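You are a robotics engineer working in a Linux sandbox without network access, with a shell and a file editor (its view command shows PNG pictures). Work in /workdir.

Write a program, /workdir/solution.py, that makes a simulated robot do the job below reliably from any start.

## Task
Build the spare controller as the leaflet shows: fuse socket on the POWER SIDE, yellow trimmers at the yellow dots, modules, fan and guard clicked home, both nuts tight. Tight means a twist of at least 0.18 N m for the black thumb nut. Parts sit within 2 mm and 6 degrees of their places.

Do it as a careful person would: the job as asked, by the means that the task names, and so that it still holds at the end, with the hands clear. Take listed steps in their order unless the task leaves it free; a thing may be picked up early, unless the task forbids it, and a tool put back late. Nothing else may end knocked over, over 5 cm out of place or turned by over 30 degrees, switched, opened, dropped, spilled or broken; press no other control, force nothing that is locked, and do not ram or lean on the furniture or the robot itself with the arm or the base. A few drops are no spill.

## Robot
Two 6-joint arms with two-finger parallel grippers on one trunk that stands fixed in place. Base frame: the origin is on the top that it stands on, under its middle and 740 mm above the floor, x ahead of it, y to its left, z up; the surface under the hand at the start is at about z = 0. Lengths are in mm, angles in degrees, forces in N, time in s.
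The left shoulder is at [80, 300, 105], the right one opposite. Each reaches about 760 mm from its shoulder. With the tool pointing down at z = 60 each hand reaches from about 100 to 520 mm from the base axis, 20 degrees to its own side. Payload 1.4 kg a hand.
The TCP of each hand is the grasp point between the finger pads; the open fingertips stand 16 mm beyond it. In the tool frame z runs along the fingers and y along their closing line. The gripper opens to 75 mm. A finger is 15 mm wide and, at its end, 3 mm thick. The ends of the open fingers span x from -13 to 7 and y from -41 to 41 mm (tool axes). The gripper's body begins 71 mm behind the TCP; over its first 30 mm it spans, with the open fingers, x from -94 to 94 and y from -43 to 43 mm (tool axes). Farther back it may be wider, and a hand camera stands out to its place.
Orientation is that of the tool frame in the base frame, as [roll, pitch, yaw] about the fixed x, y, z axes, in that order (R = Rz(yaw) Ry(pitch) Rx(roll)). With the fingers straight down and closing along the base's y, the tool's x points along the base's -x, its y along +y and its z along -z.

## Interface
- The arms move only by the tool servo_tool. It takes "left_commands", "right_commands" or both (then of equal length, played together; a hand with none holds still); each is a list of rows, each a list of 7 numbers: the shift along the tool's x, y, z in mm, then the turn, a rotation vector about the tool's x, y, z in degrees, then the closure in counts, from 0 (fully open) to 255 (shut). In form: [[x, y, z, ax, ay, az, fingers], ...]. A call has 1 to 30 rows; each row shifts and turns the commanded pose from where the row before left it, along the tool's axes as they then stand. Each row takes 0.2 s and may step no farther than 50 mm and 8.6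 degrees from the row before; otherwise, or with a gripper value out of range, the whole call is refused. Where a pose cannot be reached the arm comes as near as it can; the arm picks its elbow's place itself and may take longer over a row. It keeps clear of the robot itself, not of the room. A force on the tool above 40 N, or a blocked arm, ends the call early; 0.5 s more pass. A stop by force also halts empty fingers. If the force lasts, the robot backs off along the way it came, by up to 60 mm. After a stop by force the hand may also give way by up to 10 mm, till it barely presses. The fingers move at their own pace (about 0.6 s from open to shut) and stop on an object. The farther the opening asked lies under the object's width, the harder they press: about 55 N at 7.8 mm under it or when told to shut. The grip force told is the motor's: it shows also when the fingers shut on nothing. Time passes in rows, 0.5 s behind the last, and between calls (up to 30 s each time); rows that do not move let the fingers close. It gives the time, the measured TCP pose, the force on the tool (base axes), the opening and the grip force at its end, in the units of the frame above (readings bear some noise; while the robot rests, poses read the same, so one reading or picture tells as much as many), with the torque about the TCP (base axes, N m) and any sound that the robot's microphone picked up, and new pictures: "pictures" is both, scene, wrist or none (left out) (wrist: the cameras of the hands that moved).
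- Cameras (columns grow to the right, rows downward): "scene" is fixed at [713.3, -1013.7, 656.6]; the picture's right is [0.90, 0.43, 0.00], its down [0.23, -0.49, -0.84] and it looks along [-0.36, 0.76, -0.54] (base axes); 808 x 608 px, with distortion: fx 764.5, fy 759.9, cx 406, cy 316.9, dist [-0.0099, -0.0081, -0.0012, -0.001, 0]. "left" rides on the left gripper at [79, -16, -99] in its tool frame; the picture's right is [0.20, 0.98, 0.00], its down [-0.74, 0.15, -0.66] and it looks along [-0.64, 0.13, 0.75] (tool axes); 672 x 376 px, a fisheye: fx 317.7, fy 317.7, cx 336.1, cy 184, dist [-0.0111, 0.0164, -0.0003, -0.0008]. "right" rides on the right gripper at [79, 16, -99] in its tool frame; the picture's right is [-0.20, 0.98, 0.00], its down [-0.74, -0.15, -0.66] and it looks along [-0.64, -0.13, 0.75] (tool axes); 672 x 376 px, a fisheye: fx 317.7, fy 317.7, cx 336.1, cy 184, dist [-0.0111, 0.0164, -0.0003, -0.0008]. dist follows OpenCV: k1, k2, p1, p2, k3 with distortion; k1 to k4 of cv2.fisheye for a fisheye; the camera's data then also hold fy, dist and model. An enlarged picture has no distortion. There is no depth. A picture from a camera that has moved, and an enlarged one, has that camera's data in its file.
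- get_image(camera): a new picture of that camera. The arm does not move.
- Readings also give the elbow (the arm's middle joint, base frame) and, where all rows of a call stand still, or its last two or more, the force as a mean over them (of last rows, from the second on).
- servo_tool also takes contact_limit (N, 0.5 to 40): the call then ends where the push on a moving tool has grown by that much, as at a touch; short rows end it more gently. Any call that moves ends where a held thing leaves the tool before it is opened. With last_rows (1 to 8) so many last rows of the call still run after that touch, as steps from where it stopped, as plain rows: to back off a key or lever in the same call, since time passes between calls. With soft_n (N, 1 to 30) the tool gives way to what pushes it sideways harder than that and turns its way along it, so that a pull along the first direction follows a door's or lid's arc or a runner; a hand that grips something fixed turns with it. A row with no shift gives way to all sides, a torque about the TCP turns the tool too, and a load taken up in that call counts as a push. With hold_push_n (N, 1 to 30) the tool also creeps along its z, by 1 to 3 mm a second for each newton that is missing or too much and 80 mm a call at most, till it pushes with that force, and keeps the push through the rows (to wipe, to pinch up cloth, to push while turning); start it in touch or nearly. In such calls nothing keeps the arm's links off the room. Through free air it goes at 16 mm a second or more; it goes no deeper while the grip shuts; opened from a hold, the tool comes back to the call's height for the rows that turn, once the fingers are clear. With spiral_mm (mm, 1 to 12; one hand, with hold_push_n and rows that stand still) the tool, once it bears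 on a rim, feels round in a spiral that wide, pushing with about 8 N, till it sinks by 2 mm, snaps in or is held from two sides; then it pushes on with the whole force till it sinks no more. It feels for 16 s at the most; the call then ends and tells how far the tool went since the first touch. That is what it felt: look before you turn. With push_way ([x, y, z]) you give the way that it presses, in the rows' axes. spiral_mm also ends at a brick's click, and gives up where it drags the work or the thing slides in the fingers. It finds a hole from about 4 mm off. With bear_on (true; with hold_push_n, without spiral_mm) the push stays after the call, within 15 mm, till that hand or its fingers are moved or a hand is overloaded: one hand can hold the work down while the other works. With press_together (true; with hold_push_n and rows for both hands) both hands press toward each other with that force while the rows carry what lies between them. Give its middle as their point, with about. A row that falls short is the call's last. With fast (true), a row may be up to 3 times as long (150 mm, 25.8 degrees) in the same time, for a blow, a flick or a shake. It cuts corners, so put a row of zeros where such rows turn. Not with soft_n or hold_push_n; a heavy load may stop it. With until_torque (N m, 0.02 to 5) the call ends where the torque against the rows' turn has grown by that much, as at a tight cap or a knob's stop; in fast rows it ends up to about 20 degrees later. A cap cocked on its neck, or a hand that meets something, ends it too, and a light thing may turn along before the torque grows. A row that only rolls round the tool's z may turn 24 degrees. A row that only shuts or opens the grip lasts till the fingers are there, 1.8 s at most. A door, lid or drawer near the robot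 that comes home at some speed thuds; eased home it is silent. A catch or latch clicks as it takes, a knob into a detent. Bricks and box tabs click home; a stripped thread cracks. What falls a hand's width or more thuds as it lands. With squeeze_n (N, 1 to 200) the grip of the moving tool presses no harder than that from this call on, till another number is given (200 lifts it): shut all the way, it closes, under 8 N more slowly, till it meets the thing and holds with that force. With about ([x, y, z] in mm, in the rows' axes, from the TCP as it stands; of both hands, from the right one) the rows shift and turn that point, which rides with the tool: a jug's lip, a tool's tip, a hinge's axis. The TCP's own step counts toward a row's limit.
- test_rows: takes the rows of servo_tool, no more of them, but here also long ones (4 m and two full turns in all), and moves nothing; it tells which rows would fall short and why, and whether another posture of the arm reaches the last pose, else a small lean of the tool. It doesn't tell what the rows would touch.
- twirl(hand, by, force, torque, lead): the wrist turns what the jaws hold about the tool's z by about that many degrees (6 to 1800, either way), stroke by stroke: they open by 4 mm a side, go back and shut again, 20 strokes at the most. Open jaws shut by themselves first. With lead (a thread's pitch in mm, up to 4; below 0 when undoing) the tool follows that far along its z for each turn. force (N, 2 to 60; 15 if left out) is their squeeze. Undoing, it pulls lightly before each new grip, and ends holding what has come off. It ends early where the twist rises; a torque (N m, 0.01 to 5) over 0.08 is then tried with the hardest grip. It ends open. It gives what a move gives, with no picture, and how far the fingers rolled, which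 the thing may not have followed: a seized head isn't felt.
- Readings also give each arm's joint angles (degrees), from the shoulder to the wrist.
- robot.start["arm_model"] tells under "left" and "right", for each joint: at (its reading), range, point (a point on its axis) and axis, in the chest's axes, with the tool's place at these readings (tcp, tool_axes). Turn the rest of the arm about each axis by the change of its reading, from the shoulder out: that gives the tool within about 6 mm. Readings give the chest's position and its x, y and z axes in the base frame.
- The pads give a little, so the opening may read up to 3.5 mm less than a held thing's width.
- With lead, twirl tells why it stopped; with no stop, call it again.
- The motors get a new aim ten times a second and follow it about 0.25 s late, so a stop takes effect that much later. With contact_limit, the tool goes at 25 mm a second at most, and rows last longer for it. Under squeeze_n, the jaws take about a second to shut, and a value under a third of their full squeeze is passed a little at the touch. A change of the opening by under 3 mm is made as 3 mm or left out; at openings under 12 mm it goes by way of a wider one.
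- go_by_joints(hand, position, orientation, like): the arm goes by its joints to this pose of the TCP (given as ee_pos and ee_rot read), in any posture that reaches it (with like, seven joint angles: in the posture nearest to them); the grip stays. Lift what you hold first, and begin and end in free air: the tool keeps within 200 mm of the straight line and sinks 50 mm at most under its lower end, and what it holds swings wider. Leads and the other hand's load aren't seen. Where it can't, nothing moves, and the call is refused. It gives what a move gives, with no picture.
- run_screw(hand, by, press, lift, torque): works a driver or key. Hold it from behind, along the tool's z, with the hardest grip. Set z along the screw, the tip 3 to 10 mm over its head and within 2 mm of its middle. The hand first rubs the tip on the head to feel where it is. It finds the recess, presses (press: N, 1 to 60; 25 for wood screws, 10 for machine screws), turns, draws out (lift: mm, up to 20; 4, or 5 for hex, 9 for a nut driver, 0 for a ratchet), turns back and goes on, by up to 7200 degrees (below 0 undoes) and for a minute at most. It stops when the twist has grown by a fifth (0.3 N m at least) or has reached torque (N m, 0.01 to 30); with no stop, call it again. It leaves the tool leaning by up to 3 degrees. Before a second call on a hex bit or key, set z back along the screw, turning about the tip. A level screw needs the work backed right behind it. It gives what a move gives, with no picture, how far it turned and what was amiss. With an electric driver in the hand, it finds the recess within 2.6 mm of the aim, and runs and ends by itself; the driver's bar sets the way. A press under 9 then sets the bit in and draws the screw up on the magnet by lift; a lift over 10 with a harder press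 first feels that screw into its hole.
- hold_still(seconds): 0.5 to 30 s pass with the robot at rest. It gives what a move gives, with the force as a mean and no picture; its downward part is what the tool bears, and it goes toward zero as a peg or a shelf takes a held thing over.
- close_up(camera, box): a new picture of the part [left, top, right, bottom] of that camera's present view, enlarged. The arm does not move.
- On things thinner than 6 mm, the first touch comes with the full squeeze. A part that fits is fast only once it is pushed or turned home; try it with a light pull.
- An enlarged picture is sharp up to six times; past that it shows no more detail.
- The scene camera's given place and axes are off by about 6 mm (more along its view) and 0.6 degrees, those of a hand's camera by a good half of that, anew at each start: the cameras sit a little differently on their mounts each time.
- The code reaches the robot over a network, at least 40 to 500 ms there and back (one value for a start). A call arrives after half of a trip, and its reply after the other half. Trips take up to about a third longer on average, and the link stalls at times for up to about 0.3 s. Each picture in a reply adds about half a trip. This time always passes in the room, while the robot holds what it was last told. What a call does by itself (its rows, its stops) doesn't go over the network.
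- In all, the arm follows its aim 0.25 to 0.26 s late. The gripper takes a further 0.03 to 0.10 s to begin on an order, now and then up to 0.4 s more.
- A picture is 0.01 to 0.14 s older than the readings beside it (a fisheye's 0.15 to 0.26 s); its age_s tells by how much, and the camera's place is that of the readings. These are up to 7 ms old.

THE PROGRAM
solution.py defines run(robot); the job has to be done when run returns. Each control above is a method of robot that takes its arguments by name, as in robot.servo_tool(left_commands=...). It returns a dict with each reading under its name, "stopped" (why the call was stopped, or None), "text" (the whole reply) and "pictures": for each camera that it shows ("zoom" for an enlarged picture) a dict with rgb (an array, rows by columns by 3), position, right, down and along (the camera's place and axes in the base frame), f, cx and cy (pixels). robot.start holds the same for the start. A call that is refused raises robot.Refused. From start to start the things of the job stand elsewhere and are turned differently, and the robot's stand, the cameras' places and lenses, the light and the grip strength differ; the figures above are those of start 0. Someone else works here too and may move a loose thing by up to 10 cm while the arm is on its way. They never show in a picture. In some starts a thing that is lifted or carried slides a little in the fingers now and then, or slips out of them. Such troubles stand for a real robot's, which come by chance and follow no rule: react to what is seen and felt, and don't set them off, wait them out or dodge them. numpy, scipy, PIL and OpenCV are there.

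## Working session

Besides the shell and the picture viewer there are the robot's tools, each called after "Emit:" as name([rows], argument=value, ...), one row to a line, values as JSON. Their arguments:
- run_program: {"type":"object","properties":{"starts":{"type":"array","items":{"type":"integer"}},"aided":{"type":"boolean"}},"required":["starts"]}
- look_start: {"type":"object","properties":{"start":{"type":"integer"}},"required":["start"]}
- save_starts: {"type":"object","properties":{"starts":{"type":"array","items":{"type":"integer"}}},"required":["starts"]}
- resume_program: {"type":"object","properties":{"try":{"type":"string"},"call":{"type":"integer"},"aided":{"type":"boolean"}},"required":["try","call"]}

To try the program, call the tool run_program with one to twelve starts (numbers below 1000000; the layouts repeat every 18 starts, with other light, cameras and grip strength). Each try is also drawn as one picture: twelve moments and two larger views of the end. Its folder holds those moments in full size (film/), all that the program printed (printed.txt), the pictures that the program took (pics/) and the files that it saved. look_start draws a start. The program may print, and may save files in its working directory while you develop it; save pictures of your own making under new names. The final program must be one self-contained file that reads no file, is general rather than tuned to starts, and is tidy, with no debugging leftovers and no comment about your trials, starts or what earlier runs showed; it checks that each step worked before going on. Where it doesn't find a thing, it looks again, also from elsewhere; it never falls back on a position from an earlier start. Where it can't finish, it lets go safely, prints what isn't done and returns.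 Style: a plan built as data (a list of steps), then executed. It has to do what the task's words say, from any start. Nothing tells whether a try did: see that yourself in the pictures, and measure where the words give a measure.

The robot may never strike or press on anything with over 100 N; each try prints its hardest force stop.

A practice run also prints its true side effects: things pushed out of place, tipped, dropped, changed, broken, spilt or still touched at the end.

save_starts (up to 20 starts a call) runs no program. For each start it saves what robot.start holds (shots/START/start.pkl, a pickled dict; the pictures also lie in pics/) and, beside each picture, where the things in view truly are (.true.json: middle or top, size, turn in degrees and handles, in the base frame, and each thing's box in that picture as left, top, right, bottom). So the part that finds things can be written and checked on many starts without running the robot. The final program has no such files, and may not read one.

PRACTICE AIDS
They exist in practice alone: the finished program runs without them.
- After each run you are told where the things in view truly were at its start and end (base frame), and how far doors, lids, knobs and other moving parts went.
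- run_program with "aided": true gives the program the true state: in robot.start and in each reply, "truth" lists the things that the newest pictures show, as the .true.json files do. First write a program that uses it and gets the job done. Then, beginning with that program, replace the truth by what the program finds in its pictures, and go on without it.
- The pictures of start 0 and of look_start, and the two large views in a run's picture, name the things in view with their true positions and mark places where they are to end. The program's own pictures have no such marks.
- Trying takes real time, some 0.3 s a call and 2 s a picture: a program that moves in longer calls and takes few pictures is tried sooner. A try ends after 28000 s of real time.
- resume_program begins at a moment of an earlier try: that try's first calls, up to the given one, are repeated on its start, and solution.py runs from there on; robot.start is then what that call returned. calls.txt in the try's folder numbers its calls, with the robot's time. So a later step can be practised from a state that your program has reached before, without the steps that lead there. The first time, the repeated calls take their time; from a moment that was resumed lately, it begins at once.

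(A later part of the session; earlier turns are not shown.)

```bash
cd /workdir; cat src/g_calibration.py src/h_plan.py src/i_move.py
```

```text
# ---------------------------------------------------------------- calibration

class Calibration:
    """Finds the arms' trims and the base's place from sightings of the base."""
    SPREAD = np.r_[[1, 1.5, 1.5, 3, 3, 3] * 2, 12, 12, 2]

    def __init__(self, arms, base_pose):
        self.arms, self.sightings = arms, []
        self.prior = self.state = np.r_[np.zeros(12), base_pose[:2, 3], heading(base_pose[:3, 0])]

    @staticmethod
    def base(state):
        return pose((*state[12:14], 0), (0, 0, state[14]))

    def misses(self, state):
        misses = [(state - self.prior) / self.SPREAD]
        for arm, joints, seen, weights in self.sightings:
            frame = arm.tool_at(joints + state[6 * self.arms.index(arm):][:6]) @ seen
            misses.append(weights @ min((offset(frame @ turn, self.base(state)) for turn in KINDS["base"].turns),
                                        key=lambda miss: norm(miss[3:])))
        return np.concatenate(misses)

    def add(self, arm, seen, spread):
        """Takes in a sighting, trims the arms, and gives the base's pose."""
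        slack = np.diag([1.2] * 3 + [0.3] * 3) ** 2
        self.sightings.append((arm, arm.read_joints, inv(arm.tool) @ seen, inv(np.linalg.cholesky(spread + slack))))
        self.state = least_squares(self.misses, self.state, x_scale=self.SPREAD, loss="soft_l1", f_scale=2).x
        for number, each in enumerate(self.arms):
            each.trim = self.state[6 * number:][:6]
        return self.base(self.state)


# ---------------------------------------------------------------- grips and routes

GRIP_STEP = 3
WRIST = rod(-44, 0, 55, (-260, -160), "other", 8)
GAP, TIGHT_GAP = 4.0, 1.6       # between an open finger and the part: as a rule, and where room is short
# Ways to take a part, the cheapest first: cost, skew of the fingers, their slide off its middle, and gap.
MAKESHIFTS = sorted([(0.0, 0, 0, GAP)] + [(0.6 + skew / 25 + abs(slide) / 7, skew, slide, TIGHT_GAP + 0.24 * skew)
                                          for skew in (0, 9, 18, 30) for slide in (0, -3.5, 3.5)])


@cache
def hand_skin(side, opening):
    """Points on the hand, their normals, and the height by which each has to clear things."""
    near = Shape([solid for solid in fingers(opening) if solid.top[0, 2] > 0])
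    far = Shape([solid for solid in fingers(opening) if solid.top[0, 2] < 0] + hand_body(side) + [WRIST])
    points, normals = map(np.concatenate, zip(near.skin(3), far.skin(7)))
    return points, normals, 0.7 + 0.02 * norm(points - (0, 0, 16), axis=1)


@cache
def crate(kind, margin):
    """Points on the box round a part, and their normals."""
    corners = kind.shape.corners
    return Shape([box(*zip(corners.min(0) - margin, corners.max(0) + margin), "any")]).skin(6)


@dataclass
class Grip:
    """The tool's pose in a part's frame, and the part's width between the fingers."""
    pose: np.ndarray
    width: float
    clean: bool = True      # whether the fingers meet the part nowhere but on the pinch


@cache
def grips_on(kind):
    """For each pinch and either way round, a full circle of grips about the closing line."""
    grips = []
    for pinch, flip in itertools.product(kind.pinches, (1, -1)):
        window = np.array([pinch.x, pinch.y, pinch.z], float)
        middle, half, axis = window.mean(1), np.ptp(window, axis=1) / 2, np.eye(3)[pinch.axis]
        width = 2 * half[pinch.axis]
        skin = np.r_[hand_skin(1, round(width + 1, 1))[0], hand_skin(1, round(width + 2 * GAP))[0]]
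        skin = skin[norm(skin, axis=1) < 2 * kind.shape.radius + 16]
        for angle in range(0, 360, GRIP_STEP):
            way = carry(spin(*axis * angle), np.roll(axis, 1))
            frame = np.eye(4)
            frame[:3, :3] = np.c_[np.cross(flip * axis, way), flip * axis, way]
            tip = middle + np.clip(2.5 * way, -1, 1) * (half - 5.25 * abs(frame[:3, 0]))
            frame = placed(frame, tip) @ pose(-FINGER_TIP)
            points = carry(frame, skin)
            points = points[norm(points - kind.shape.middle, axis=1) < kind.shape.radius, None]
            inside = (points > kind.shape.bounds[:, 0]) & (points < kind.shape.bounds[:, 1])
            grips.append(Grip(frame, width, not inside.all(2).any()))
    return grips


def tilt_of(tools):
    return np.degrees(np.arccos(np.clip(-tools[..., 2, 2], -1, 1)))


@dataclass
class Room:
    """The room that one arm has for one part."""
    arm: Arm
    heights: np.ndarray

    def clearance(self, frames, points, normals, slack=0.0):
        """How far the points stay over everything, in each of these frames."""
        low = (normals @ frames[:, 2, :3].T).min(1) < -0.03
        world = carry(np.float32(frames), points[low])
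        return (world[..., 2] - on_map(self.heights, world) - np.broadcast_to(slack, low.shape)[low]).min(1)

    def costs(self, tools, opening, headroom=0.0):
        """What it costs to come down to each of these tool poses; endless where the arm cannot."""
        leeway = self.arm.leeway(self.arm.solve(tools))
        if headroom:
            leeway = np.minimum(leeway, self.arm.leeway(self.arm.solve(moved(tools, headroom * UP))) + 2)
        costs, able = np.full(len(tools), np.inf), leeway > 3
        if able.any():
            clear = self.clearance(tools[able], *hand_skin(self.arm.side, round(opening)))
            cost = 0.02 * np.maximum(15 - leeway[able], 0) + 0.002 * tilt_of(tools[able])
            costs[able] = np.where(clear > 0, cost, np.inf)
        return costs

    def table(self, frames, grips, gap, headroom=0.0):
        """The costs of all grips on a part in each of these frames, which differ only in place and yaw."""
        costs = np.full((len(frames), len(grips)), np.inf)
        for number, grip in enumerate(grips):
            tool = frames[0] @ grip.pose
            if abs(tool[2, 1]) < 0.6 and tilt_of(tool) < 62:
                costs[:, number] = self.costs(frames @ grip.pose, grip.width + 2 * gap, headroom)
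                if gap > GAP:
                    costs[:, number] = np.maximum(costs[:, number], self.costs(frames @ grip.pose, grip.width + gap))
        return costs


@dataclass
class Goal:
    """Where a part is to go, and how it may be held on the way down to there."""
    poses: list
    headroom: float
    tilt: float

    def costs(self, room, grips, give=0.0):
        """For each of the poses and each grip."""
        costs = []
        for frame in self.poses:
            tilts = tilt_of(frame @ np.array([grip.pose for grip in grips]))
            cost = room.table(moved(frame, give * UP)[None], grips, TIGHT_GAP, self.headroom)[0]
            costs.append(np.where(tilts <= self.tilt + 2 * give, cost + 0.01 * tilts, np.inf))
        return np.array(costs)


@dataclass
class Pick:
    """How a part is to be taken hold of."""
    room: Room
    grip: Grip
    gap: float
    approach: np.ndarray    # the tool's pose in the part's frame before the fingers shut


@dataclass
class Drag:
    """How a part is to be drawn along by a fingertip on its top."""
    arm: Arm
    approach: np.ndarray
    shift: np.ndarray


def fingertip_on(point, attitudes):
    """Tool poses with the lowest edge of the shut fingers on a point."""
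    edges = FINGER_TIP + (5.25, 2.8, 0) * np.clip(-3 * attitudes[..., 2, :3], -1, 1)
    tools = attitudes.copy()
    tools[..., :3, 3] = point - (attitudes[..., :3, :3] @ edges[..., None])[..., 0]
    return tools


def any_attitudes(random, count, tilt):
    """Tool attitudes that lean no farther than this."""
    first, lean, last = random.uniform(size=(3, count))
    return turning(2, 360 * first) @ turning(1, 180 - tilt * lean) @ turning(2, 360 * last)


class Route:
    """The cheapest chain of grips and stopovers that takes a thing to its goal."""

    def __init__(self, bench, thing, goal, random, direct=True, stops=120):
        self.thing, self.kind, self.random, self.grips = thing, thing.kind, random, grips_on(thing.kind)
        self.origin, self.rooms = thing.pose, [Room(arm, bench.heights(arm, thing)) for arm in bench.arms]
        extras = np.where([grip.clean for grip in self.grips], 1.0, np.inf)
        extras = extras + [[0.7 * (not arm.calibrated)] for arm in bench.arms]
        self.stops = self.find_stops(bench, stops)
        tables = [self.table(frames) for frames in self.stops]
        picks = np.concatenate(tables) + extras
        drops = np.concatenate([self.with_leans(tables[0])] + tables[1:])
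        places = np.concatenate(self.stops)[:, :2, 3]
        detours = sum(norm(places - end[:2, 3], axis=1) for end in (thing.pose, goal.poses[0])) / 2000
        values = finals = np.array([goal.costs(room, self.grips).min(0) for room in self.rooms])
        for _ in range(3):
            self.worth = np.minimum((picks + values).min((1, 2)), np.inf if direct else 9) + detours
            firsts = (drops + self.worth[:, None, None]).min(0)
            values = np.minimum(firsts, finals)
        self.values = (values if direct else firsts) + extras      # the cost from each arm and grip on

    def table(self, frames, grips=None, gap=GAP):
        return np.stack([room.table(frames, grips or self.grips, gap) for room in self.rooms], 1)

    def pick(self, whim):
        """The best first grip, or None. A whim lets chance have a say in the choice."""
        thing, best, choice = self.thing, np.inf, None
        values = self.values + whim * self.random.uniform(size=(2, len(self.grips) // 10)).repeat(10, 1)
        for extra, skew, slide, gap in MAKESHIFTS:
            if values.min() + extra >= best:
                break
            frames = pose(thing.middle) @ turning(2, [-skew, skew]) @ pose(-thing.middle) @ thing.pose
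            grips = [Grip(moved(grip.pose, slide * np.cross(thing.pose[2, :3], grip.pose[:3, 1])), grip.width)
                     for grip in self.grips]
            totals = self.table(frames, grips, gap) + values + extra
            if totals.min() < best:
                frame, arm, number = np.unravel_index(totals.argmin(), totals.shape)
                approach = inv(thing.pose) @ frames[frame] @ grips[number].pose
                best, choice = totals.min(), Pick(self.rooms[arm], grips[number], gap, approach)
                DEV("pick cost", data=best + 100 * skew + 1000 * (slide != 0), quiet=None)
        return choice

    def drag(self):
        """The best way to draw the part to where it can be taken hold of, or None."""
        thing, count = self.thing, 150
        ways, lengths = turning(2, self.random.uniform(0, 360, count))[:, :3, 0], self.random.uniform(15, 130, count)
        frames = np.array([moved(thing.pose, shift) for shift in ways * lengths[:, None]])
        body = carry(thing.pose, crate(self.kind, -3)[0])
        swept = body + np.linspace(0.2, 1.1, 12)[:, None, None, None] * (ways * lengths[:, None])[:, None]
        bumps = (on_map(np.minimum(*(room.heights for room in self.rooms)), swept) > thing.foot + 2).mean((0, 2))
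        costs = (self.table(frames) + self.values).min((1, 2)) + 30 * bumps + lengths / 400
        attitudes = any_attitudes(self.random, 1500, 62)
        for number in np.argsort(costs)[:min(12, np.isfinite(costs).sum())]:
            tools, shift = fingertip_on(thing.towing_point(ways[number]), attitudes), ways[number] * lengths[number]
            efforts = np.array([sum(room.costs(moved(tools, share * shift), 0) for share in (0, 0.5, 1))
                                + (not room.arm.calibrated) for room in self.rooms])
            if efforts.min() < np.inf:
                arm, attitude = np.unravel_index(efforts.argmin(), efforts.shape)
                return Drag(self.rooms[arm].arm, inv(thing.pose) @ tools[attitude], shift)
        return None

    def find_stops(self, bench, count):
        """For each rest of the part, poses on bare bench."""
        random = self.random
        taken = ~bench.bare | (np.minimum(*(room.heights for room in self.rooms)) > 0)
        space = cv2.distanceTransform(np.uint8(~taken), cv2.DIST_L2, 3)
        points = bench.one("base").middle[:2] + random.uniform(-420, 420, (60 * count, 2))
        size = np.ptp(self.kind.shape.corners, axis=0)
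        roomy = np.min([norm(points - arm.foot[:2], axis=1) for arm in bench.arms], 0) > 190
        points = points[roomy & (on_map(space, points) > max(size[1] / 2 + 10, 30))][:10 * count]
        stops = []
        for rest in self.kind.rests:
            frames = turning(2, random.uniform(0, 360, len(points))) @ self.kind.resting(rest, np.zeros(2))
            frames[:, :2, 3] += points
            frames = frames[~on_map(taken, carry(frames, crate(self.kind, 10)[0][::5])).any(1)]
            stops.append(frames[random.permutation(len(frames))[:count]])
        return [frames for frames in stops if len(frames)]

    def lean_cost(self, lean):
        return 0.5 * (lean / max(self.kind.lean, 1)) ** 2

    def with_leans(self, costs):
        """A part that is let go with a lean needs only the room of the grip that is so much steeper."""
        circles = costs.reshape(costs.shape[:2] + (-1, 360 // GRIP_STEP))
        steps = int(self.kind.lean // GRIP_STEP)
        return np.min([np.roll(circles, step, -1) + self.lean_cost(step * GRIP_STEP)
                       for step in range(-steps, steps + 1)], 0).reshape(costs.shape)

    def stopover(self, pick):
        """The best pose in which to let go of the part as it is held; for want of any, where it came from."""
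        hold, best, choice = pick.room.arm.hold, np.inf, self.origin
        worths = np.split(self.worth, np.cumsum([len(frames) for frames in self.stops]))
        reach = int(self.kind.lean) + 2
        for (frames, worth), turn, lean in itertools.product(
                zip(self.stops, worths), self.kind.turns, range(-reach, reach + 1)):
            frames = frames @ turn @ inv(hold) @ spin(y=lean) @ hold
            frames[:, 2, 3] -= carry(frames[0], self.kind.shape.corners)[:, 2].min()
            tools = frames @ inv(hold)
            if tilt_of(tools[0]) < 65 and abs(tools[0, 2, 1]) < 0.3:
                costs = pick.room.costs(tools, pick.grip.width + 2 * GAP) + np.minimum(worth, 12) + self.lean_cost(lean)
                if costs.min() < best:
                    best, choice = costs.min(), frames[costs.argmin()]
                    DEV("stopover", data=np.r_[lean, tilt_of(tools[0]), best, choice[2, 2]], quiet=None)
        return choice


# ---------------------------------------------------------------- moving about

HOVER = 40


class Mover:
    """Takes the arms from place to place, one at a time."""

    def __init__(self, robot):
        self.robot, self.random = Link(robot), np.random.default_rng(0)
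        self.arms = [Arm(self.robot, name) for name in ("left", "right")]
        self.bench = Bench(self.arms)

    def other(self, arm):
        return self.arms[arm is self.arms[0]]

    def go(self, arm, path, **options):
        self.other(arm).command = None
        if not arm.follow(path, **options):
            raise Trouble(f"the {arm.name} arm was stopped: {arm.reply['stopped'] or 'out of reach'}")

    def swing(self, arm, joints):
        """Goes to high joints by way of the folded posture, which clears everything on the bench."""
        turn = np.eye(6)[0]
        start = arm.rise(arm.joints, np.clip(260 - arm.tool[2, 3], 1, 170))[::-7][::-1]
        self.go(arm, [*start, FOLDED + start[-1] * turn, FOLDED + joints * turn, joints])

    def park(self, arm, joints=None):
        joints = arm.parked if joints is None else joints
        if abs(arm.joints - joints).max() > 8:
            self.swing(arm, joints)

    def headway(self, room, start, end):
        """The least height by which the hand and its load clear things between these joints."""
        arm = room.arm
        way = np.linspace(start, end, 2 + int(abs(end - start).max() / 2))
        if arm.leeway(way).min() < min(0, arm.leeway(way[[0, -1]]).min()):
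            return 0.0
        tools = arm.tool_at(way)
        opening = max(arm.opening, FULL_OPENING * (1 - arm.closure / 255))
        least = room.clearance(tools, *hand_skin(arm.side, round(opening))).min()
        return min(least, room.clearance(tools @ arm.hold, *crate(arm.held.kind, 0)).min()) if arm.held else least

    def travel(self, arm, joints):
        """Goes to these joints over everything, and as low as that allows."""
        self.park(self.other(arm))
        heights = np.maximum(self.bench.heights(arm), 10)
        room = Room(arm, cv2.dilate(heights, np.ones((25, 25))))
        if arm.tool[2, 3] > 250 and abs(arm.joints[0] - joints[0]) > 60:
            self.swing(arm, FOLDED + joints * np.eye(6)[0])
        ups, downs = arm.rise(arm.joints, 240), arm.rise(joints, 240)
        for up, down in sorted(itertools.product((0, 2, 4, 7, 11, 16, 22, 30), repeat=2), key=sum):
            if max(up, down) <= 2 * min(up, down) + 11 and self.headway(room, ups[up], downs[down]) > 14:
                self.go(arm, ups[1:up + 1][::-3][::-1] + downs[down:0:-3] + [joints])
                break
        else:
            self.swing(arm, downs[-1])
            self.go(arm, downs[::-3])
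        DEV("lag", data=arm.command - arm.read_joints)
        arm.relax()

    def vantage(self, arm, point, distance, slant=0, liking=None):
        """Joints from which the hand's camera looks down on a point, if it can at this slant; or None."""
        tools = any_attitudes(self.random, 3000, 70)
        rays = tools[:, :3, :3] @ carry(placed(arm.mount, (0, 0, 0)), (0, -0.22, 0.975))
        distances = distance * (1 + 1.5 * self.random.uniform(size=len(tools)) ** 3)
        tools[:, :3, 3] = point - rays * distances[:, None] - tools[:, :3, :3] @ arm.mount[:3, 3]
        joints = arm.solve(tools)
        costs = (4 + slant / 5) * abs(np.cos(np.radians(slant)) + rays[:, 2]) + 2 * distances / distance
        costs += norm(joints - arm.joints, axis=1) / 150 if liking is None else liking(joints)
        able = np.flatnonzero((arm.leeway(joints) > 6) & (rays[:, 2] < -0.55))
        room = Room(arm, cv2.dilate(self.bench.heights(arm), np.ones((15, 15))))
        for i in able[np.argsort(costs[able])]:
            eye = point - rays[i] * distances[i]
            sight = np.linspace(eye, point - 40 * rays[i], 60)
            if self.headway(room, joints[i], joints[i]) > 20 and (on_map(room.heights, sight) < sight[:, 2] + 45).all():
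                return joints[i]
        return None
```

```bash
cd /workdir; cat src/j_look.py src/k_handle.py
```

```text
# ---------------------------------------------------------------- looking

SPOTTING_ORDER = ("hood", "tray", "board", "rail", "fuse", "terminal block", "driver", "radio", "fan", "guard", "nut")


def lettering(view, base_pose):
    """How much more print the base's floor shows on its -y side than on its +y side."""
    def print_on(side):
        strip = np.stack(np.meshgrid(np.linspace(-36, 36, 144), side * np.linspace(19, 27, 16), [3]), -1)[:, :, 0]
        light = view.tones_at(view.project(carry(base_pose, strip)))[..., 0]
        return np.median(light.reshape(16, 9, 16).std((0, 2)))
    return print_on(-1) - print_on(1)


class Looker(Mover):
    """Keeps the knowledge of the bench up to date."""

    def __init__(self, robot):
        super().__init__(robot)
        self.calibration = None
        self.scene, self.scene_error = robot.start["pictures"]["scene"], np.eye(4)

    def with_arms(self, view):
        for arm in self.arms:
            view.arms += arm.bodies(arm.joints)
            if arm.held:
                arm.held.pose = arm.tool @ arm.hold
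        return view

    def picture(self, arm, point, radius):
        return self.with_arms(arm.view(point, radius))

    def overview(self, turn=PARKED[0]):
        """The scene camera's view, with the arms turned out of its way."""
        for arm in self.arms:
            self.park(arm, np.r_[turn * arm.side, (PARKED if turn > 120 else FOLDED)[1:]])
        view = self.with_arms(scene_view(self.robot))
        view.camera = self.scene_error @ view.camera
        return view

    def spot_all(self, view, close):
        for name in SPOTTING_ORDER:
            self.bench.spot(view, name, close)
        self.bench.chart(view)

    def get_bearings(self):
        """Finds the base, its POWER SIDE, the leaflet and the parts, and makes the cameras agree."""
        self.bench.things, self.scene_error = [], np.eye(4)
        for turn in (PARKED[0], 100, 60):
            view = self.overview(turn)
            self.bench.spot(view, "hood")
            self.bench.spot(view, "base")
            if self.bench.all("base"):
                break
        else:
            raise Trouble("the base is not to be seen")
        base = self.bench.one("base")
        self.bench.veil(view, base)
        seen = view.refine(BASE, base.pose, (10, 3), 3).pose
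        point = view.on_level(view.project(carry(seen, 10 * UP)), 10)[0]
        base.pose, base.seated = pose(point * (1, 1, 0), (0, 0, heading(seen[:3, 0]))), True
        self.bench.spot_leaflet(view)
        self.calibration = Calibration(self.arms, base.pose)
        side = self.calibrate(min(self.arms, key=lambda arm: norm(arm.foot - base.middle)))
        if abs(side) < 0.1:
            raise Trouble("the words POWER SIDE are not to be read")
        base.pose, base.error = base.pose @ spin(z=180 * (side < 0)), 1.5
        turn = aligning(point - view.eye, carry(base.pose, 10 * UP) - view.eye)
        self.scene_error = pose(view.eye) @ turn @ pose(-view.eye)
        view.camera, self.bench.things = self.scene_error @ view.camera, [base]
        self.bench.spot_leaflet(view)
        self.spot_all(view, close=False)
        self.survey(base.middle, 115)
        for name in ("hood", "board"):
            if self.bench.lacks(name):
                self.search(name)

    def calibrate(self, arm):
        """Looks at the work from several sides; tells on which side the base's floor is lettered."""
        base, sides = self.bench.one("base"), []
        work = max((thing for thing in self.bench.things if thing.seated and thing.kind.floor),
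                   key=lambda thing: thing.pose[2, 3])
        for roll, pitch in ((0, 170), (70, 150), (-70, 150), (0, 125), (40, 170), (-40, 135), (0, 150)):
            def liking(joints):
                return (abs(joints[:, 5] - roll) + abs(joints[:, 1:4].sum(1) - pitch)) / 30
            joints = self.vantage(arm, work.pose[:3, 3], 280, liking=liking)
            if joints is None:
                continue
            arm.open_to(30, now=False)
            self.travel(arm, joints)
            if not sides and not arm.find_mount():
                continue
            view = self.picture(arm, work.middle, 135 if sides else 190)
            self.bench.veil(view, work, base)
            guesses = [work.pose @ spin(z=yaw) for yaw in ((0,) if sides else range(-8, 9, 2))]
            fit = view.locate(work.kind, guesses, 25 if sides else 70, (20, 6), apart=1)
            DEV("calibrate", view, [(work.kind.shape, fit)], offset(fit.pose, work.pose))
            if fit.score > GOOD_FIT:
                sides.append(lettering(view, fit.pose))
                found = self.calibration.add(arm, fit.pose @ inv(work.pose) @ base.pose, fit.spread)
                change = nearest(base.kind, found, base.pose) @ inv(base.pose)
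                self.scene_error = change @ self.scene_error
                for thing in self.bench.things:
                    thing.pose = change @ thing.pose
                DEV("trim", None, [], np.r_[arm.trim, sum(sides)])
            if len(sides) == 4:
                break
        arm.calibrated = len(sides) > 1
        if not arm.calibrated:
            raise Trouble(f"the {arm.name} hand's camera does not find the {work.kind.name}")
        return sum(sides)

    def face(self, point, distance, slant=0):
        """Brings a hand's camera over a point; gives that arm, or None if neither gets there."""
        for arm in sorted(self.arms, key=lambda arm: (not arm.calibrated, norm(arm.foot - point))):
            joints = self.vantage(arm, point, distance, slant)
            if joints is not None:
                if not arm.calibrated:
                    self.calibrate(arm)
                arm.open_to(FULL_OPENING, now=False)
                self.travel(arm, joints)
                return arm
        return None

    def survey(self, point, radius):
        """Looks down on a place with a hand's camera, and finds all loose things there anew."""
        arm, bench = self.face(point, 1.2 * radius + 110), self.bench
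        if arm is None:
            return
        view = self.picture(arm, point, radius)
        bench.veil(view, *bench.loose())
        shown = [thing for thing in bench.loose() if view.outline(thing.kind.shape, thing.pose, 100)[-1] > 0.8]
        bench.things = [thing for thing in bench.things if thing not in shown]
        self.spot_all(view, close=True)
        for thing in shown:
            if bench.lacks(thing.kind.name) and not bench.taken(thing):
                bench.veil(view)
                fit = view.locate(thing.kind, [thing.pose], 12, (6, 6, 4, 4, 4, 6))
                if fit.score > GOOD_FIT:
                    bench.put(thing, fit.pose)
                if fit.score > GOOD_FIT or not on_map(bench.bare, thing.middle):
                    thing.error = 1.5 if fit.score > GOOD_FIT else max(thing.error, 5.0)
                    bench.things.append(thing)
        DEV("survey", view, [(t.kind.shape, Fit(t.pose)) for t in self.bench.loose()], point)

    def search(self, name):
        """Looks for a loose part: from afar, then with the hands' cameras wherever the bench is not bare."""
        bench, base = self.bench, self.bench.one("base")
        self.spot_all(self.overview(), close=False)
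        doubt = cv2.blur(np.float32(~bench.bare & (bench.heights(self.arms[0]) < 10)), (151, 151))
        grid = carry(base.pose, [(x, y, 0) for x in range(-480, 481, 160) for y in range(-320, 321, 160)])
        grid = [point for point in grid if on_map(doubt, point) > 0]
        for point in sorted(grid, key=lambda point: norm(point - base.middle) / 1000 - min(on_map(doubt, point), 0.2)):
            if bench.loose(name):
                break
            self.survey(point, 135)
        if not bench.loose(name):
            raise Trouble(f"the {name} is nowhere to be found")

    def find(self, name, point):
        """The loose part of a kind that is nearest to a point, as a close look shows it."""
        bench = self.bench
        for _ in range(5):
            if not bench.loose(name):
                self.search(name)
            thing = min(bench.loose(name), key=lambda each: norm(each.middle - point))
            point, thing.error = thing.middle, max(thing.error, 5.0)
            self.survey(point, thing.kind.shape.radius + 65)
            found = [each for each in bench.loose(name) if norm(each.middle - point) < 40 and each.error < 2]
            if found:
                return min(found, key=lambda each: norm(each.middle - point))
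            bench.things = [each for each in bench.things if each is not thing]
            self.survey(point, 150)
        raise Trouble(f"the {name} is not to be made out")

    def sight(self, arm, thing, reach, spread):
        """The pose of a thing as this hand's camera sees it from where it is."""
        view = self.picture(arm, thing.middle, 1.1 * thing.kind.shape.radius + reach)
        self.bench.veil(view, thing)
        fit = max(view.locate(thing.kind, [thing.pose], reach, spread),
                  view.refine(thing.kind.shape, thing.pose, spread, 2.5), key=lambda each: each.score)
        DEV("sight " + thing.kind.name, view, [(thing.kind.shape, fit)], offset(thing.pose, fit.pose))
        if fit.score < GOOD_FIT:
            raise Trouble(f"the {thing.kind.name} is not where it was")
        return fit.pose

    def watch(self, thing, host):
        """The pose of a thing in the frame of its host, as the scene camera sees the two."""
        view = self.with_arms(scene_detail(self.robot, self.scene, host.middle, host.kind.shape.radius + 15))
        view.camera = self.scene_error @ view.camera
        self.bench.veil(view, host)
        under = view.refine(host.kind.shape, host.pose, (3, 0.7), 3)
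        self.bench.veil(view, thing, host)
        over = view.refine(thing.kind.shape, under.pose @ inv(host.pose) @ thing.pose, (2, 0.7), 4)
        DEV("watch " + thing.kind.name, view, [(thing.kind.shape, over), (host.kind.shape, under)], np.r_[offset(host.pose, under.pose), offset(inv(host.pose) @ thing.pose, inv(under.pose) @ over.pose)])
        if min(under.score, over.score) < 0.7 * GOOD_FIT:
            raise Trouble(f"the {thing.kind.name} is not to be made out over the {host.kind.name}")
        return inv(under.pose) @ over.pose


# ---------------------------------------------------------------- handling

TOUCH_DEPTH = 13        # so far past a surface the soft arm is sent to press on it with a few newtons


class Handler(Looker):
    """Picks parts up and sets them down."""

    def lift(self, arm, height):
        self.go(arm, arm.rise(arm.joints, height)[1:], stride=10)

    def reach_for(self, arm, thing, approach, opening):
        """Hovers over a thing; gives the joints that approach it as it is seen from there, or None."""
        if not arm.calibrated:
            self.calibrate(arm)
        arm.open_to(opening, now=False)
        self.travel(arm, arm.above(thing.pose @ approach, HOVER))
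        seen = self.sight(arm, thing, 20, (10, 10, 6, 2, 2, 4))
        joints = arm.solve(seen @ approach)
        if arm.leeway(joints) < 0 or norm((seen - thing.pose)[:2, 3]) > 14:
            self.bench.put(thing, seen)
            return None
        return joints

    def pick(self, thing, pick):
        """Takes a thing up; False if it turns out to lie too far from where it was thought to."""
        arm, width = pick.room.arm, pick.grip.width
        joints = self.reach_for(arm, thing, pick.approach, width + 2 * pick.gap + 6)
        if joints is None:
            return False
        arm.open_to(width + 2 * pick.gap, now=False)
        path = arm.rise(joints, HOVER)
        self.go(arm, path[:1:-1], stride=12)
        arm.settle(path[2], 0.8)
        self.go(arm, path[1::-1], stride=5)
        DEV("at grip", data=np.r_[offset(arm.tool, arm.tool_at(joints)), tilt_of(arm.tool), arm.tool[2, 0]])
        arm.settle(joints, 1.0, 1)
        arm.open_to(0)
        DEV("shut", data=np.r_[arm.opening, width, offset(arm.tool, arm.tool_at(joints))])
        if not -4.5 < arm.opening - width < 2:
            raise Trouble(f"the fingers missed the {thing.kind.name}")
        miss = offset(np.eye(4), inv(arm.tool) @ arm.tool_at(joints)) * (1, 0, 1, 0, 1, 0)
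        arm.held, arm.hold = thing, pose(miss[:3], miss[3:]) @ inv(pick.grip.pose)
        self.lift(arm, HOVER)
        self.sense_hold(arm)
        return True

    def touch(self, arm, tool):
        """Sets the shut fingers lightly on what lies under them at this pose."""
        arm.open_to(0)
        path = arm.rise(arm.solve(tool), HOVER)
        self.go(arm, path[:1:-1], stride=10)
        self.go(arm, [path[1], path[0], arm.solve(moved(tool, -TOUCH_DEPTH * UP))], stride=3)

    def drag(self, thing, drag):
        """Draws a thing along the bench under a fingertip."""
        arm = drag.arm
        joints = self.reach_for(arm, thing, drag.approach, 40)
        if joints is not None:
            tool = arm.tool_at(joints)
            self.touch(arm, tool)
            DEV("touched", data=np.r_[offset(tool, arm.tool), arm.read("ft_force"), arm.joints])
            shifts = np.linspace(0, drag.shift, 9)[1:] - TOUCH_DEPTH * UP
            self.go(arm, [arm.solve(moved(tool, shift)) for shift in shifts], stride=6)
            DEV("dragged", data=np.r_[offset(tool, arm.tool), drag.shift, arm.read("ft_force")])
            thing.pose = moved(thing.pose, drag.shift)
            self.lift(arm, HOVER)

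    def sense_hold(self, arm):
        """Measures how the part sits between the fingers."""
        thing, shape, tool = arm.held, arm.held.kind.shape, arm.tool
        if arm.opening < 2:
            raise Trouble(f"the {thing.kind.name} has slipped out")
        middle = carry(arm.hold, shape.middle)
        view = self.picture(arm, carry(tool, middle), shape.radius + 8)
        view.blockers = view.arms
        across = np.cross((0, 1, 0), middle - arm.mount[:3, 3])
        fits = []
        for slides, pivots in (((0, -1, 1, -2.5, 2.5), (0,)), (range(-9, 10, 3), (-16, -8, 0, 8, 16))):
            for slide, pivot in itertools.product(slides, pivots):
                guess = tool @ pose(middle + slide * across / norm(across), (0, pivot, 0)) @ pose(-middle) @ arm.hold
                fit = view.refine(shape, guess, (2, 0.7, 2, 1.5, 2.5, 1.5), 2.2, 400, tool)
                fits.append((fit.score - 0.006 * abs(slide) - 0.003 * abs(pivot), fit))
            fit = max(fits, key=lambda each: each[0])[1]
            if fit.score > GOOD_FIT:
                break
        DEV("hold " + thing.kind.name, view, [(shape, fit)], np.r_[offset(arm.hold @ pose(shape.middle), inv(arm.tool) @ fit.pose @ pose(shape.middle)), arm.opening])
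        if fit.score < 0.7 * GOOD_FIT:
            raise Trouble(f"the {thing.kind.name} has slipped")
        arm.hold = inv(tool) @ fit.pose

    def touch_down(self, arm, tool):
        """Lowers the hand to a pose, and on till it or its load rests on something."""
        for depth in (8, 16, 24):
            target = moved(tool, -depth * UP)
            free = arm.follow([arm.solve(target)], stride=3, contact_limit=6)
            DEV("touch", data=np.r_[depth, offset(tool, arm.tool), arm.read("ft_force")])
            if not free or arm.tool[2, 3] - target[2, 3] > 5:
                break

    def let_go(self, arm):
        thing, width = arm.held, arm.opening
        arm.relax()
        thing.pose, arm.held = arm.tool @ arm.hold, None
        arm.open_to(max(width + 2 * GAP + 1, 13))
        self.lift(arm, HOVER)

    def set_down(self, arm, frame):
        thing = arm.held
        DEV("set down", data=frame[:3, 3])
        self.travel(arm, arm.above(frame @ inv(arm.hold), 22))
        with suppress(Trouble):
            self.sense_hold(arm)
        tool = frame @ inv(arm.hold)
        self.touch_down(arm, tool if arm.leeway(arm.solve(tool)) > 0 else moved(arm.tool, -22 * UP))
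        self.let_go(arm)
        self.bench.put(thing, thing.pose)
        thing.error = 4.0
```

```bash
cd /workdir; cat src/l_fit.py src/m_job.py
```

```text
# ---------------------------------------------------------------- fitting

STUD_SHOULDER = 51.6        # from this height down, the studs fill the holes of board and hood
NUT_TORQUE, THREAD_PITCH, WINDING_STEP, NUT_OPENING = 0.42, 0.85, 7.5, 38
NUT_GRIP = pose(5 * UP) @ spin(x=180) @ pose(-FINGER_TIP)


@dataclass
class Step:
    """One part to be fitted."""
    title: str
    part: str
    host: str               # what it goes on
    seat: tuple             # its place in the host's frame
    fasten: str             # how it goes home: it rests, clicks or screws
    mouth: float            # how far above its place it first meets what guides it
    headroom: float         # how far above its place it clears everything
    tilt: float = 6         # how far the hand may lean
    watched: bool = False   # whether it hides its host from the hand's camera


def module(title, part, socket):
    return Step(title, part, "board", (*socket, BOARD_TOP), "click", SOCKET_TOP - BOARD_TOP, 30)


PLAN = [
    Step("board", "board", "base", (0, 0, POST_TOP), "rest", STUD_SHOULDER - POST_TOP, 70, tilt=25),
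    *[module(f"driver {number}", "driver", socket) for number, socket in enumerate(DRIVER_SOCKETS, 1)],
    module("radio", "radio", RADIO_SOCKET),
    module("terminal block", "terminal block", TERMINAL_SOCKET),
    module("fuse", "fuse", FUSE_SOCKET),
    Step("hood", "hood", "base", (0, 0, RIM), "rest", STUD_SHOULDER - RIM - HOOD_TOP + 3, 62, tilt=25, watched=True),
    Step("fan", "fan", "hood", (0, 0, HOOD_TOP), "click", 9.7, 22, tilt=10),
    Step("guard", "guard", "hood", (0, 0, HOOD_TOP + 14.5), "click", 6, 22, tilt=10),
    *[Step(f"nut {number}", "nut", "hood", (x, 0, HOOD_TOP), "screw", STUD_TOP - RIM - HOOD_TOP, 30, tilt=1)
      for number, x in enumerate(both(STUD_X), 1)],
]


class Misfit(Trouble):
    """A part lies on its seat in a way that only taking it off again can mend."""


class Fitter(Handler):
    """Puts a held part on its seat, and fastens it."""

    def seat(self, step):
        return self.bench.one(step.host).pose @ pose(step.seat)

    def goal(self, step):
        return Goal([self.seat(step) @ turn for turn in KINDS[step.part].turns], step.headroom, step.tilt)

    def over(self, arm, seat, height):
        """The joints that hold the part at a height over its seat."""
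        return arm.solve(seat @ pose(height * UP) @ inv(arm.hold))

    def height(self, arm, seat):
        return (inv(seat) @ arm.tool @ arm.hold)[2, 3]

    def lower(self, arm, seat, start, end):
        heights = np.linspace(start, end, 1 + int(np.ceil(abs(start - end) / 4)))
        self.go(arm, [self.over(arm, seat, height) for height in heights], stride=6)

    def look_again(self, arm, step, seat):
        """Measures the hold, and gives the seat as it is seen from where the hand is."""
        host = self.bench.one(step.host)
        self.sense_hold(arm)
        if step.watched:
            seen = upright(arm.tool @ arm.hold @ inv(self.watch(arm.held, host)))
        else:
            seen = self.sight(arm, host, 6, (2, 0.7))
        seat = nearest(KINDS[step.part], seen @ pose(step.seat), seat)
        DEV("line up", data=offset(np.eye(4), inv(seat) @ arm.tool @ arm.hold))
        return seat

    def enter(self, arm, step, seat):
        """Takes the part into its mouth, and gives its seat."""
        self.travel(arm, self.over(arm, seat, step.headroom))
        for height in (step.mouth + 22, step.mouth + 4):
            if height < step.headroom - 8:
                seat = self.look_again(arm, step, seat)
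                self.lower(arm, seat, self.height(arm, seat), height)
        catch = step.mouth
        for attempt in range(5):
            seat = self.look_again(arm, step, seat)
            catch = max(catch, self.height(arm, seat) - 8)
            self.lower(arm, seat, catch + 4, catch + 2.5)
            arm.settle(self.over(arm, seat, catch + 2.5), 0.7)
            DEV("before", data=offset(np.eye(4), inv(seat) @ arm.tool @ arm.hold))
            self.lower(arm, seat, catch, step.mouth - 6.5)
            DEV("enter", data=np.r_[offset(np.eye(4), inv(seat) @ arm.tool @ arm.hold), arm.read("ft_force")])
            inside = step.mouth - min(3, step.mouth / 2)
            if step.watched or attempt % 2 and self.height(arm, seat) > inside:
                arm.bear_down(8, spiral_mm=4)
                DEV("spiral", data=np.r_[offset(np.eye(4), inv(seat) @ arm.tool @ arm.hold), arm.read("ft_force")])
            if self.height(arm, seat) < inside or self.robot.clicked:
                return seat
            catch = max(self.height(arm, seat), step.mouth)
            self.lower(arm, seat, catch + 7, catch + 4)
        raise Trouble(f"the {step.part} does not go in")

    def offer(self, arm, step, seat):
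        """Takes the held part down onto its seat, as far as it goes."""
        self.robot.clicked = False
        seat = self.enter(arm, step, seat)
        if step.fasten == "click":
            for force in (18, 24):
                if not self.robot.clicked:
                    arm.bear_down(force)
                    DEV("pushed", data=np.r_[offset(np.eye(4), inv(seat) @ arm.tool @ arm.hold), force, arm.read("ft_force")])
        else:
            height = self.height(arm, seat)
            self.lower(arm, seat, height, min(height, 5))
            self.touch_down(arm, seat @ inv(arm.hold))

    def misfit(self, arm, step, thing):
        """How far a part is seen to be from its place, less what an error along the line of sight explains."""
        seen = thing.pose = self.sight(arm, thing, 6, (2, 2, 3, 2, 2, 3))
        seat = nearest(thing.kind, self.sight(arm, self.bench.one(step.host), 6, (2, 0.7)) @ pose(step.seat), seen)
        miss, ray = offset(np.eye(4), inv(seat) @ seen), carry(inv(seat) @ arm.tool, arm.mount[:3, 3])
        ray /= norm(ray)
        return miss - np.r_[ray, 0, 0, 0] * (miss[:2] @ ray[:2]) / (ray[:2] @ ray[:2] + 0.3)

    def check(self, arm, step, thing, rise):
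        """Makes sure, if need be from several sides, that a part is over its place and no higher than this."""
        for look in range(3):
            if look or step.watched:
                arm = self.face(thing.middle, 150 + thing.kind.shape.radius, slant=50 if step.watched else 30) or arm
            with suppress(Trouble):
                miss = self.misfit(arm, step, thing)
                DEV("CHECK " + step.title, data=miss)
                if norm(miss[:2]) < 3 and -3.5 < miss[2] < rise and norm(miss[3:5]) < 6:
                    return
        raise Misfit(f"the {step.part} does not sit in its place")

    def rest(self, arm, step, thing):
        self.check(arm, step, thing, 2.5)

    def click(self, arm, step, thing):
        """Presses on the part with the shut fingers, unless it has been heard to click already."""
        if self.robot.clicked:
            return
        self.check(arm, step, thing, step.mouth + 1)
        top = carry(thing.pose, thing.kind.shape.corners[:, 2].max() * UP)
        tools = fingertip_on(top, any_attitudes(self.random, 2000, 15))
        costs = Room(arm, self.bench.heights(arm, thing)).costs(tools, 0) + 0.02 * tilt_of(tools)
        costs += norm(np.nan_to_num(arm.solve(tools)) - arm.joints, axis=1) / 200
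        joints = self.reach_for(arm, thing, inv(thing.pose) @ tools[costs.argmin()], 40)
        if joints is None:
            raise Trouble(f"the {step.part} cannot be pressed")
        self.touch(arm, arm.tool_at(joints))
        for force in (18, 24, 30):
            if not self.robot.clicked:
                arm.bear_down(force)
                DEV("poked", data=np.r_[offset(arm.tool_at(joints), arm.tool), force, arm.read("ft_force")])
        if not self.robot.clicked:
            arm.send([np.r_[-3 * UP @ arm.tool[:3, :3], 0, 0, 0]] * 8)
            DEV("rammed", data=np.r_[offset(arm.tool_at(joints), arm.tool), force, arm.read("ft_force")])
        arm.relax()
        self.lift(arm, HOVER)
        if not self.robot.clicked:
            raise Misfit(f"the {step.part} does not click home")

    def longest_stroke(self, arm, nut):
        """Grips in a nut's frame that turn it clockwise, from a pair of its flats on, as far as the arm can."""
        grips = turning(2, -np.arange(0, 600, WINDING_STEP)) @ NUT_GRIP
        tools = upright(nut.pose) @ grips
        joints = arm.solve(tools)
        able = np.isfinite(Room(arm, self.bench.heights(arm, nut)).costs(tools, NUT_OPENING)) & (arm.leeway(joints) > 7)
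        return max((grips[first:first + np.argmin(np.r_[able[first:first + 31], False])]
                    for first in range(0, 48, round(45 / WINDING_STEP))), key=len)

    def stroke(self, arm, nut):
        """Takes a new grip on a nut and turns it; tells whether it has come tight."""
        grips = self.longest_stroke(arm, nut)
        start = upright(nut.pose) @ grips[0]
        arm.open_to(NUT_OPENING)
        if norm((arm.tool - start)[:3, 3]) < 12:
            back = arm.rolled(start)
            self.go(arm, arm.solve(start @ turning(2, np.linspace(back, 0, 2 + int(abs(back) / WINDING_STEP)))))
        else:
            self.travel(arm, arm.above(start, 20))
        nut.pose = upright(nearest(nut.kind, self.sight(arm, nut, 6, (2, 2, 2, 1, 1, 8)), nut.pose))
        tools = nut.pose @ grips
        self.go(arm, [arm.solve(tools[0])], stride=6)
        arm.settle(arm.solve(tools[0]), 1.0, 1)
        arm.open_to(0)
        if abs(arm.opening - 24.5) > 3:
            raise Trouble("the fingers missed the nut")
        path = [joints for joints in arm.solve(moved(tools[1:], -3 * UP)) if arm.leeway(joints) > 0]
        arm.follow(path, until_torque=0.6 * NUT_TORQUE)
        DEV("stroke", data=np.r_[len(path), arm.read("moment")[2] * 100, arm.read("ft_force"), arm.joints[5], arm.opening, nut.pose[:3, 3]])
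        for joints in path:
            if joints[5] > arm.joints[5] + 3 and arm.read("moment")[2] < NUT_TORQUE:
                self.go(arm, [joints])
                DEV("notch", data=np.r_[arm.read("moment")[2] * 100, arm.read("ft_force"), arm.joints[5], arm.opening])
        turned = arm.rolled(tools[0])
        nut.pose = nut.pose @ pose(-THREAD_PITCH * turned / 360 * UP, (0, 0, -turned))
        return arm.read("moment")[2] >= NUT_TORQUE

    def screw(self, arm, step, nut):
        """Winds a nut down until it is tight on its seat."""
        self.check(arm, step, nut, step.mouth - 2)
        arm = max(self.arms, key=lambda each: len(self.longest_stroke(each, nut)) + 12 * (each is arm))
        if not arm.calibrated:
            self.calibrate(arm)
        if not any(self.stroke(arm, nut) for _ in range(30)):
            raise Trouble("the nut does not come tight")
        arm.relax()
        arm.open_to(NUT_OPENING)
        self.lift(arm, 25)
        try:
            self.check(arm, step, nut, 3.5)
        except Misfit as misfit:
            raise Trouble("the nut binds above its seat") from misfit


# ---------------------------------------------------------------- the job

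ATTEMPTS = 7


class Job(Fitter):
    """Works through the plan, and starts a step afresh when something goes wrong in it."""

    def __init__(self, robot):
        super().__init__(robot)
        self.troubles = 0
        self.journey = None     # the route and the pick of the part that was taken last
        self.offered = None     # the arm and the part, from when that is let go on its seat until it is fast

    def take(self, thing, goal, direct):
        """Does the first stage of a thing's way to the goal; gives the arm if that then holds it."""
        route = Route(self.bench, thing, goal, self.random, direct)
        for _ in range(3):
            pick = route.pick(whim=0.4 * self.troubles)
            if pick is None:
                drag = route.drag()
                if drag is None:
                    raise Trouble(f"the {thing.kind.name} cannot be taken hold of")
                DEV("drag " + thing.kind.name + " " + drag.arm.name, data=np.r_[drag.shift, tilt_of(thing.pose @ drag.approach), thing.middle])
                return self.drag(thing, drag)
            DEV("route " + thing.kind.name + " " + pick.room.arm.name, data=np.r_[LAST[0], pick.gap, pick.grip.width, tilt_of(thing.pose @ pick.approach), thing.middle])
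            self.journey = route, pick
            if self.pick(thing, pick):
                return pick.room.arm
        raise Trouble(f"the {thing.kind.name} does not lie where it seems to")

    def put_aside(self, arm):
        route, pick = self.journey
        self.set_down(arm, route.stopover(pick))

    def fetch(self, step):
        """Gets a part for this step into a hand, held so that it can be fitted; gives arm and seat."""
        goal, point = self.goal(step), self.seat(step)[:3, 3]
        for _ in range(7):
            thing = self.find(step.part, point)
            arm = self.take(thing, goal, direct=True)
            if arm:
                pick = self.journey[1]
                costs = goal.costs(pick.room, [Grip(inv(arm.hold), pick.grip.width)], give=1.5)[:, 0]
                if costs.min() < np.inf:
                    return arm, goal.poses[costs.argmin()]
                self.put_aside(arm)
            point = thing.middle
        raise Trouble(f"the {step.part} cannot be brought into a fit hold")

    def clear_way(self, step):
        """Takes out whatever else lies in or on the work."""
        base = self.bench.one("base")
        for _ in range(12):
            strays = [thing for thing in self.bench.loose() if base.spans(thing.middle) and thing.kind.name != step.part]
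            if not strays:
                return
            thing = self.find(strays[0].kind.name, strays[0].middle)
            later = next(each for each in PLAN if each.part == thing.kind.name)
            seat = base.pose @ pose((*later.seat[:2], 30))
            goal = Goal([seat @ turn for turn in thing.kind.turns], later.headroom, later.tilt)
            if base.spans(thing.middle) and (arm := self.take(thing, goal, direct=False)):
                self.put_aside(arm)
        raise Trouble("the work cannot be cleared")

    def fit(self, step):
        if self.offered is None:
            self.clear_way(step)
            arm, seat = self.fetch(step)
            checkpoint(self, step.title + " held")
            self.offer(arm, step, seat)
            self.offered = arm, arm.held
            self.let_go(arm)
            checkpoint(self, step.title + " offered")
        arm, thing = self.offered
        getattr(self, step.fasten)(arm, step, thing)
        thing.pose, thing.seated, thing.error = nearest(thing.kind, self.seat(step), thing.pose), True, 1.0
        self.offered = None
        checkpoint(self, step.title + " done")

    def recover(self):
        """Empties the hands and takes them clear."""
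        for arm in self.arms:
            thing = arm.held
            if arm.tool[2, 3] > 250 and not thing:
                continue
            arm.command = None
            arm.send([np.zeros(6)])
            if thing and arm.opening > 2:
                self.lift(arm, 25)
                self.put_aside(arm)
                continue
            if thing:
                thing.pose, arm.held = arm.tool @ arm.hold, None
                thing.pose, thing.error = moved(thing.pose, -thing.foot * UP), 20.0
            arm.open_to(max(arm.opening + 2 * GAP, 13))
            self.lift(arm, HOVER)

    def persist(self, title, action, *arguments):
        """Tries an action until it works; False if it never does."""
        for self.troubles in range(ATTEMPTS):
            try:
                if self.troubles:
                    self.recover()
                action(*arguments)
                return True
            except Exception as trouble:
                print(f"{title}: {trouble}")
                DEV("TROUBLE " + title, data=trouble_text(trouble))
                if isinstance(trouble, Misfit):
                    self.offered = None
        return False

    def withdraw(self):
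        with suppress(Exception):
            self.recover()
        for arm in self.arms:
            if arm.held:
                self.touch_down(arm, moved(arm.tool, -(arm.tool @ arm.hold)[2, 3] * UP))
                self.let_go(arm)
            self.park(arm)

    def work(self, plan):
        """Does the steps in their order; gives those that are not done."""
        if not self.persist("getting bearings", self.get_bearings):
            return plan
        checkpoint(self, "bearings")
        for number, step in enumerate(plan):
            if not self.persist(step.title, self.fit, step):
                return plan[number:]
        return []


def run(robot):
    job = Job(robot)
    left = job.work(PLAN)
    with suppress(Exception):
        job.withdraw()
    print("Not done: " + ", ".join(step.title for step in left) if left else "The controller is built.")
```

```bash
cd /workdir; grep -v -E ' lag |spot |  >' runs/040_start26/log.txt | awk '$1>=877' | head -60; grep -n -A22 'TROUBLE guard' runs/040_start26/log.txt | head -40
```

```text
877 CHECKPOINT fan done  [wall 1559 cpu 361] t=1495
880 survey  [ 725.6 -190.8    4.9]
880 drag guard right  [ -87.2  -44.8    0.    41.1  726.2 -190.7    4.8]
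883 sight guard 0.95x0.97/0.99 [ 1.88  2.83  0.9   0.19 -0.11  0.22]
886 touched  [  6.8   0.9   0.    0.4  -2.2   0.2   2.5  -0.1   2.5   2.8  62.4  48.6  26.5 -10.   88. ]
887 dragged  [-83.5 -42.7  -9.3   0.4  -1.2   0.1 -87.2 -44.8   0.    2.7   0.8   0.9]
891 survey  [ 639.  -235.4    4.8]
894 survey  [ 639.  -235.4    4.8]
897 survey  [ 687.2 -211.2    4.8]
897 drag guard right  [ -46.5  -26.5    0.    35.8  686.4 -210.5    4.8]
900 sight guard 0.97x0.98/0.97 [-0.47  0.86  0.64  0.25 -0.1  -0.02]
903 touched  [  3.9  -0.4  -0.4   0.1  -1.8   0.2  -1.2   0.3   0.9  -0.4  53.6  63.5  28.4 -15.9 102. ]
904 dragged  [-37.1 -22.4   0.4   0.9  -2.7   0.4 -46.5 -26.5   0.    1.8  -0.8   2.6]
908 survey  [ 639.9 -237.     4.8]
908 route guard right  [ 903.5    3.8   56.    42.1  653.1 -228.     4.8]
911 sight guard 0.93x0.71/1.00 [ 3.31  1.53  3.26 -0.02 -0.38 -0.06]
913 at grip  [-1.1  0.  -1.2 -0.1  0.3 -0.1 42.5 -0.7]
915 shut  [55.3 56.   2.3  1.4 -4.1  0.  -0.1  0. ]
917 hold guard 0.82x0.92/0.98 [-7.4  0.4 -1.9 -1.2 -0.3 -1.  55.3]
917 set down  [ 653.1 -228.     0.1  903.5]
917 TROUBLE guard  EXC Traceback (most recent call last):
  File "solution_src", line 2202, in persist
  File "solution_src", line 2166, in fit
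  File "solution_src", line 2144, in fetch
  File "solution_src", line 2131, in put_aside
  File "solution_src", line 1871, in set_down
  File "solution_src", line 1533, in travel
  File "solution_src", line 1516, in headway
ValueError: cannot convert float NaN to integer
920 set down  [ 653.1 -228.     0.1  903.5]
920 TROUBLE guard  EXC Traceback (most recent call last):
  File "solution_src", line 2201, in persist
  File "solution_src", line 2188, in recover
  File "solution_src", line 2131, in put_aside
  File "solution_src", line 1871, in set_down
  File "solution_src", line 1533, in travel
  File "solution_src", line 1516, in headway
ValueError: cannot convert float NaN to integer
923 set down  [ 653.1 -228.     0.1  903.5]
923 TROUBLE guard  EXC Traceback (most recent call last):
  File "solution_src", line 2201, in persist
  File "solution_src", line 2188, in recover
  File "solution_src", line 2131, in put_aside
  File "solution_src", line 1871, in set_down
  File "solution_src", line 1533, in travel
  File "solution_src", line 1516, in headway
ValueError: cannot convert float NaN to integer
926 set down  [ 653.1 -228.     0.1  903.5]
926 TROUBLE guard  EXC Traceback (most recent call last):
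  File "solution_src", line 2201, in persist
  File "solution_src", line 2188, in recover
  File "solution_src", line 2131, in put_aside
  File "solution_src", line 1871, in set_down
  File "solution_src", line 1533, in travel
  File "solution_src", line 1516, in headway
ValueError: cannot convert float NaN to integer
929 set down  [ 653.1 -228.     0.1  903.5]
929 TROUBLE guard  EXC Traceback (most recent call last):
  File "solution_src", line 2201, in persist
  File "solution_src", line 2188, in recover
713:917 TROUBLE guard  EXC Traceback (most recent call last):
714-  File "solution_src", line 2202, in persist
715-  File "solution_src", line 2166, in fit
716-  File "solution_src", line 2144, in fetch
717-  File "solution_src", line 2131, in put_aside
718-  File "solution_src", line 1871, in set_down
719-  File "solution_src", line 1533, in travel
720-  File "solution_src", line 1516, in headway
721-ValueError: cannot convert float NaN to integer
722-
723-920 set down  [ 653.1 -228.     0.1  903.5]
724:920 TROUBLE guard  EXC Traceback (most recent call last):
725-  File "solution_src", line 2201, in persist
726-  File "solution_src", line 2188, in recover
727-  File "solution_src", line 2131, in put_aside
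728-  File "solution_src", line 1871, in set_down
729-  File "solution_src", line 1533, in travel
730-  File "solution_src", line 1516, in headway
731-ValueError: cannot convert float NaN to integer
732-
733-923 set down  [ 653.1 -228.     0.1  903.5]
734:923 TROUBLE guard  EXC Traceback (most recent call last):
735-  File "solution_src", line 2201, in persist
736-  File "solution_src", line 2188, in recover
737-  File "solution_src", line 2131, in put_aside
738-  File "solution_src", line 1871, in set_down
739-  File "solution_src", line 1533, in travel
740-  File "solution_src", line 1516, in headway
741-ValueError: cannot convert float NaN to integer
742-
743-926 set down  [ 653.1 -228.     0.1  903.5]
744:926 TROUBLE guard  EXC Traceback (most recent call last):
745-  File "solution_src", line 2201, in persist
746-  File "solution_src", line 2188, in recover
747-  File "solution_src", line 2131, in put_aside
748-  File "solution_src", line 1871, in set_down
749-  File "solution_src", line 1533, in travel
750-  File "solution_src", line 1516, in headway
751-ValueError: cannot convert float NaN to integer
752-
```

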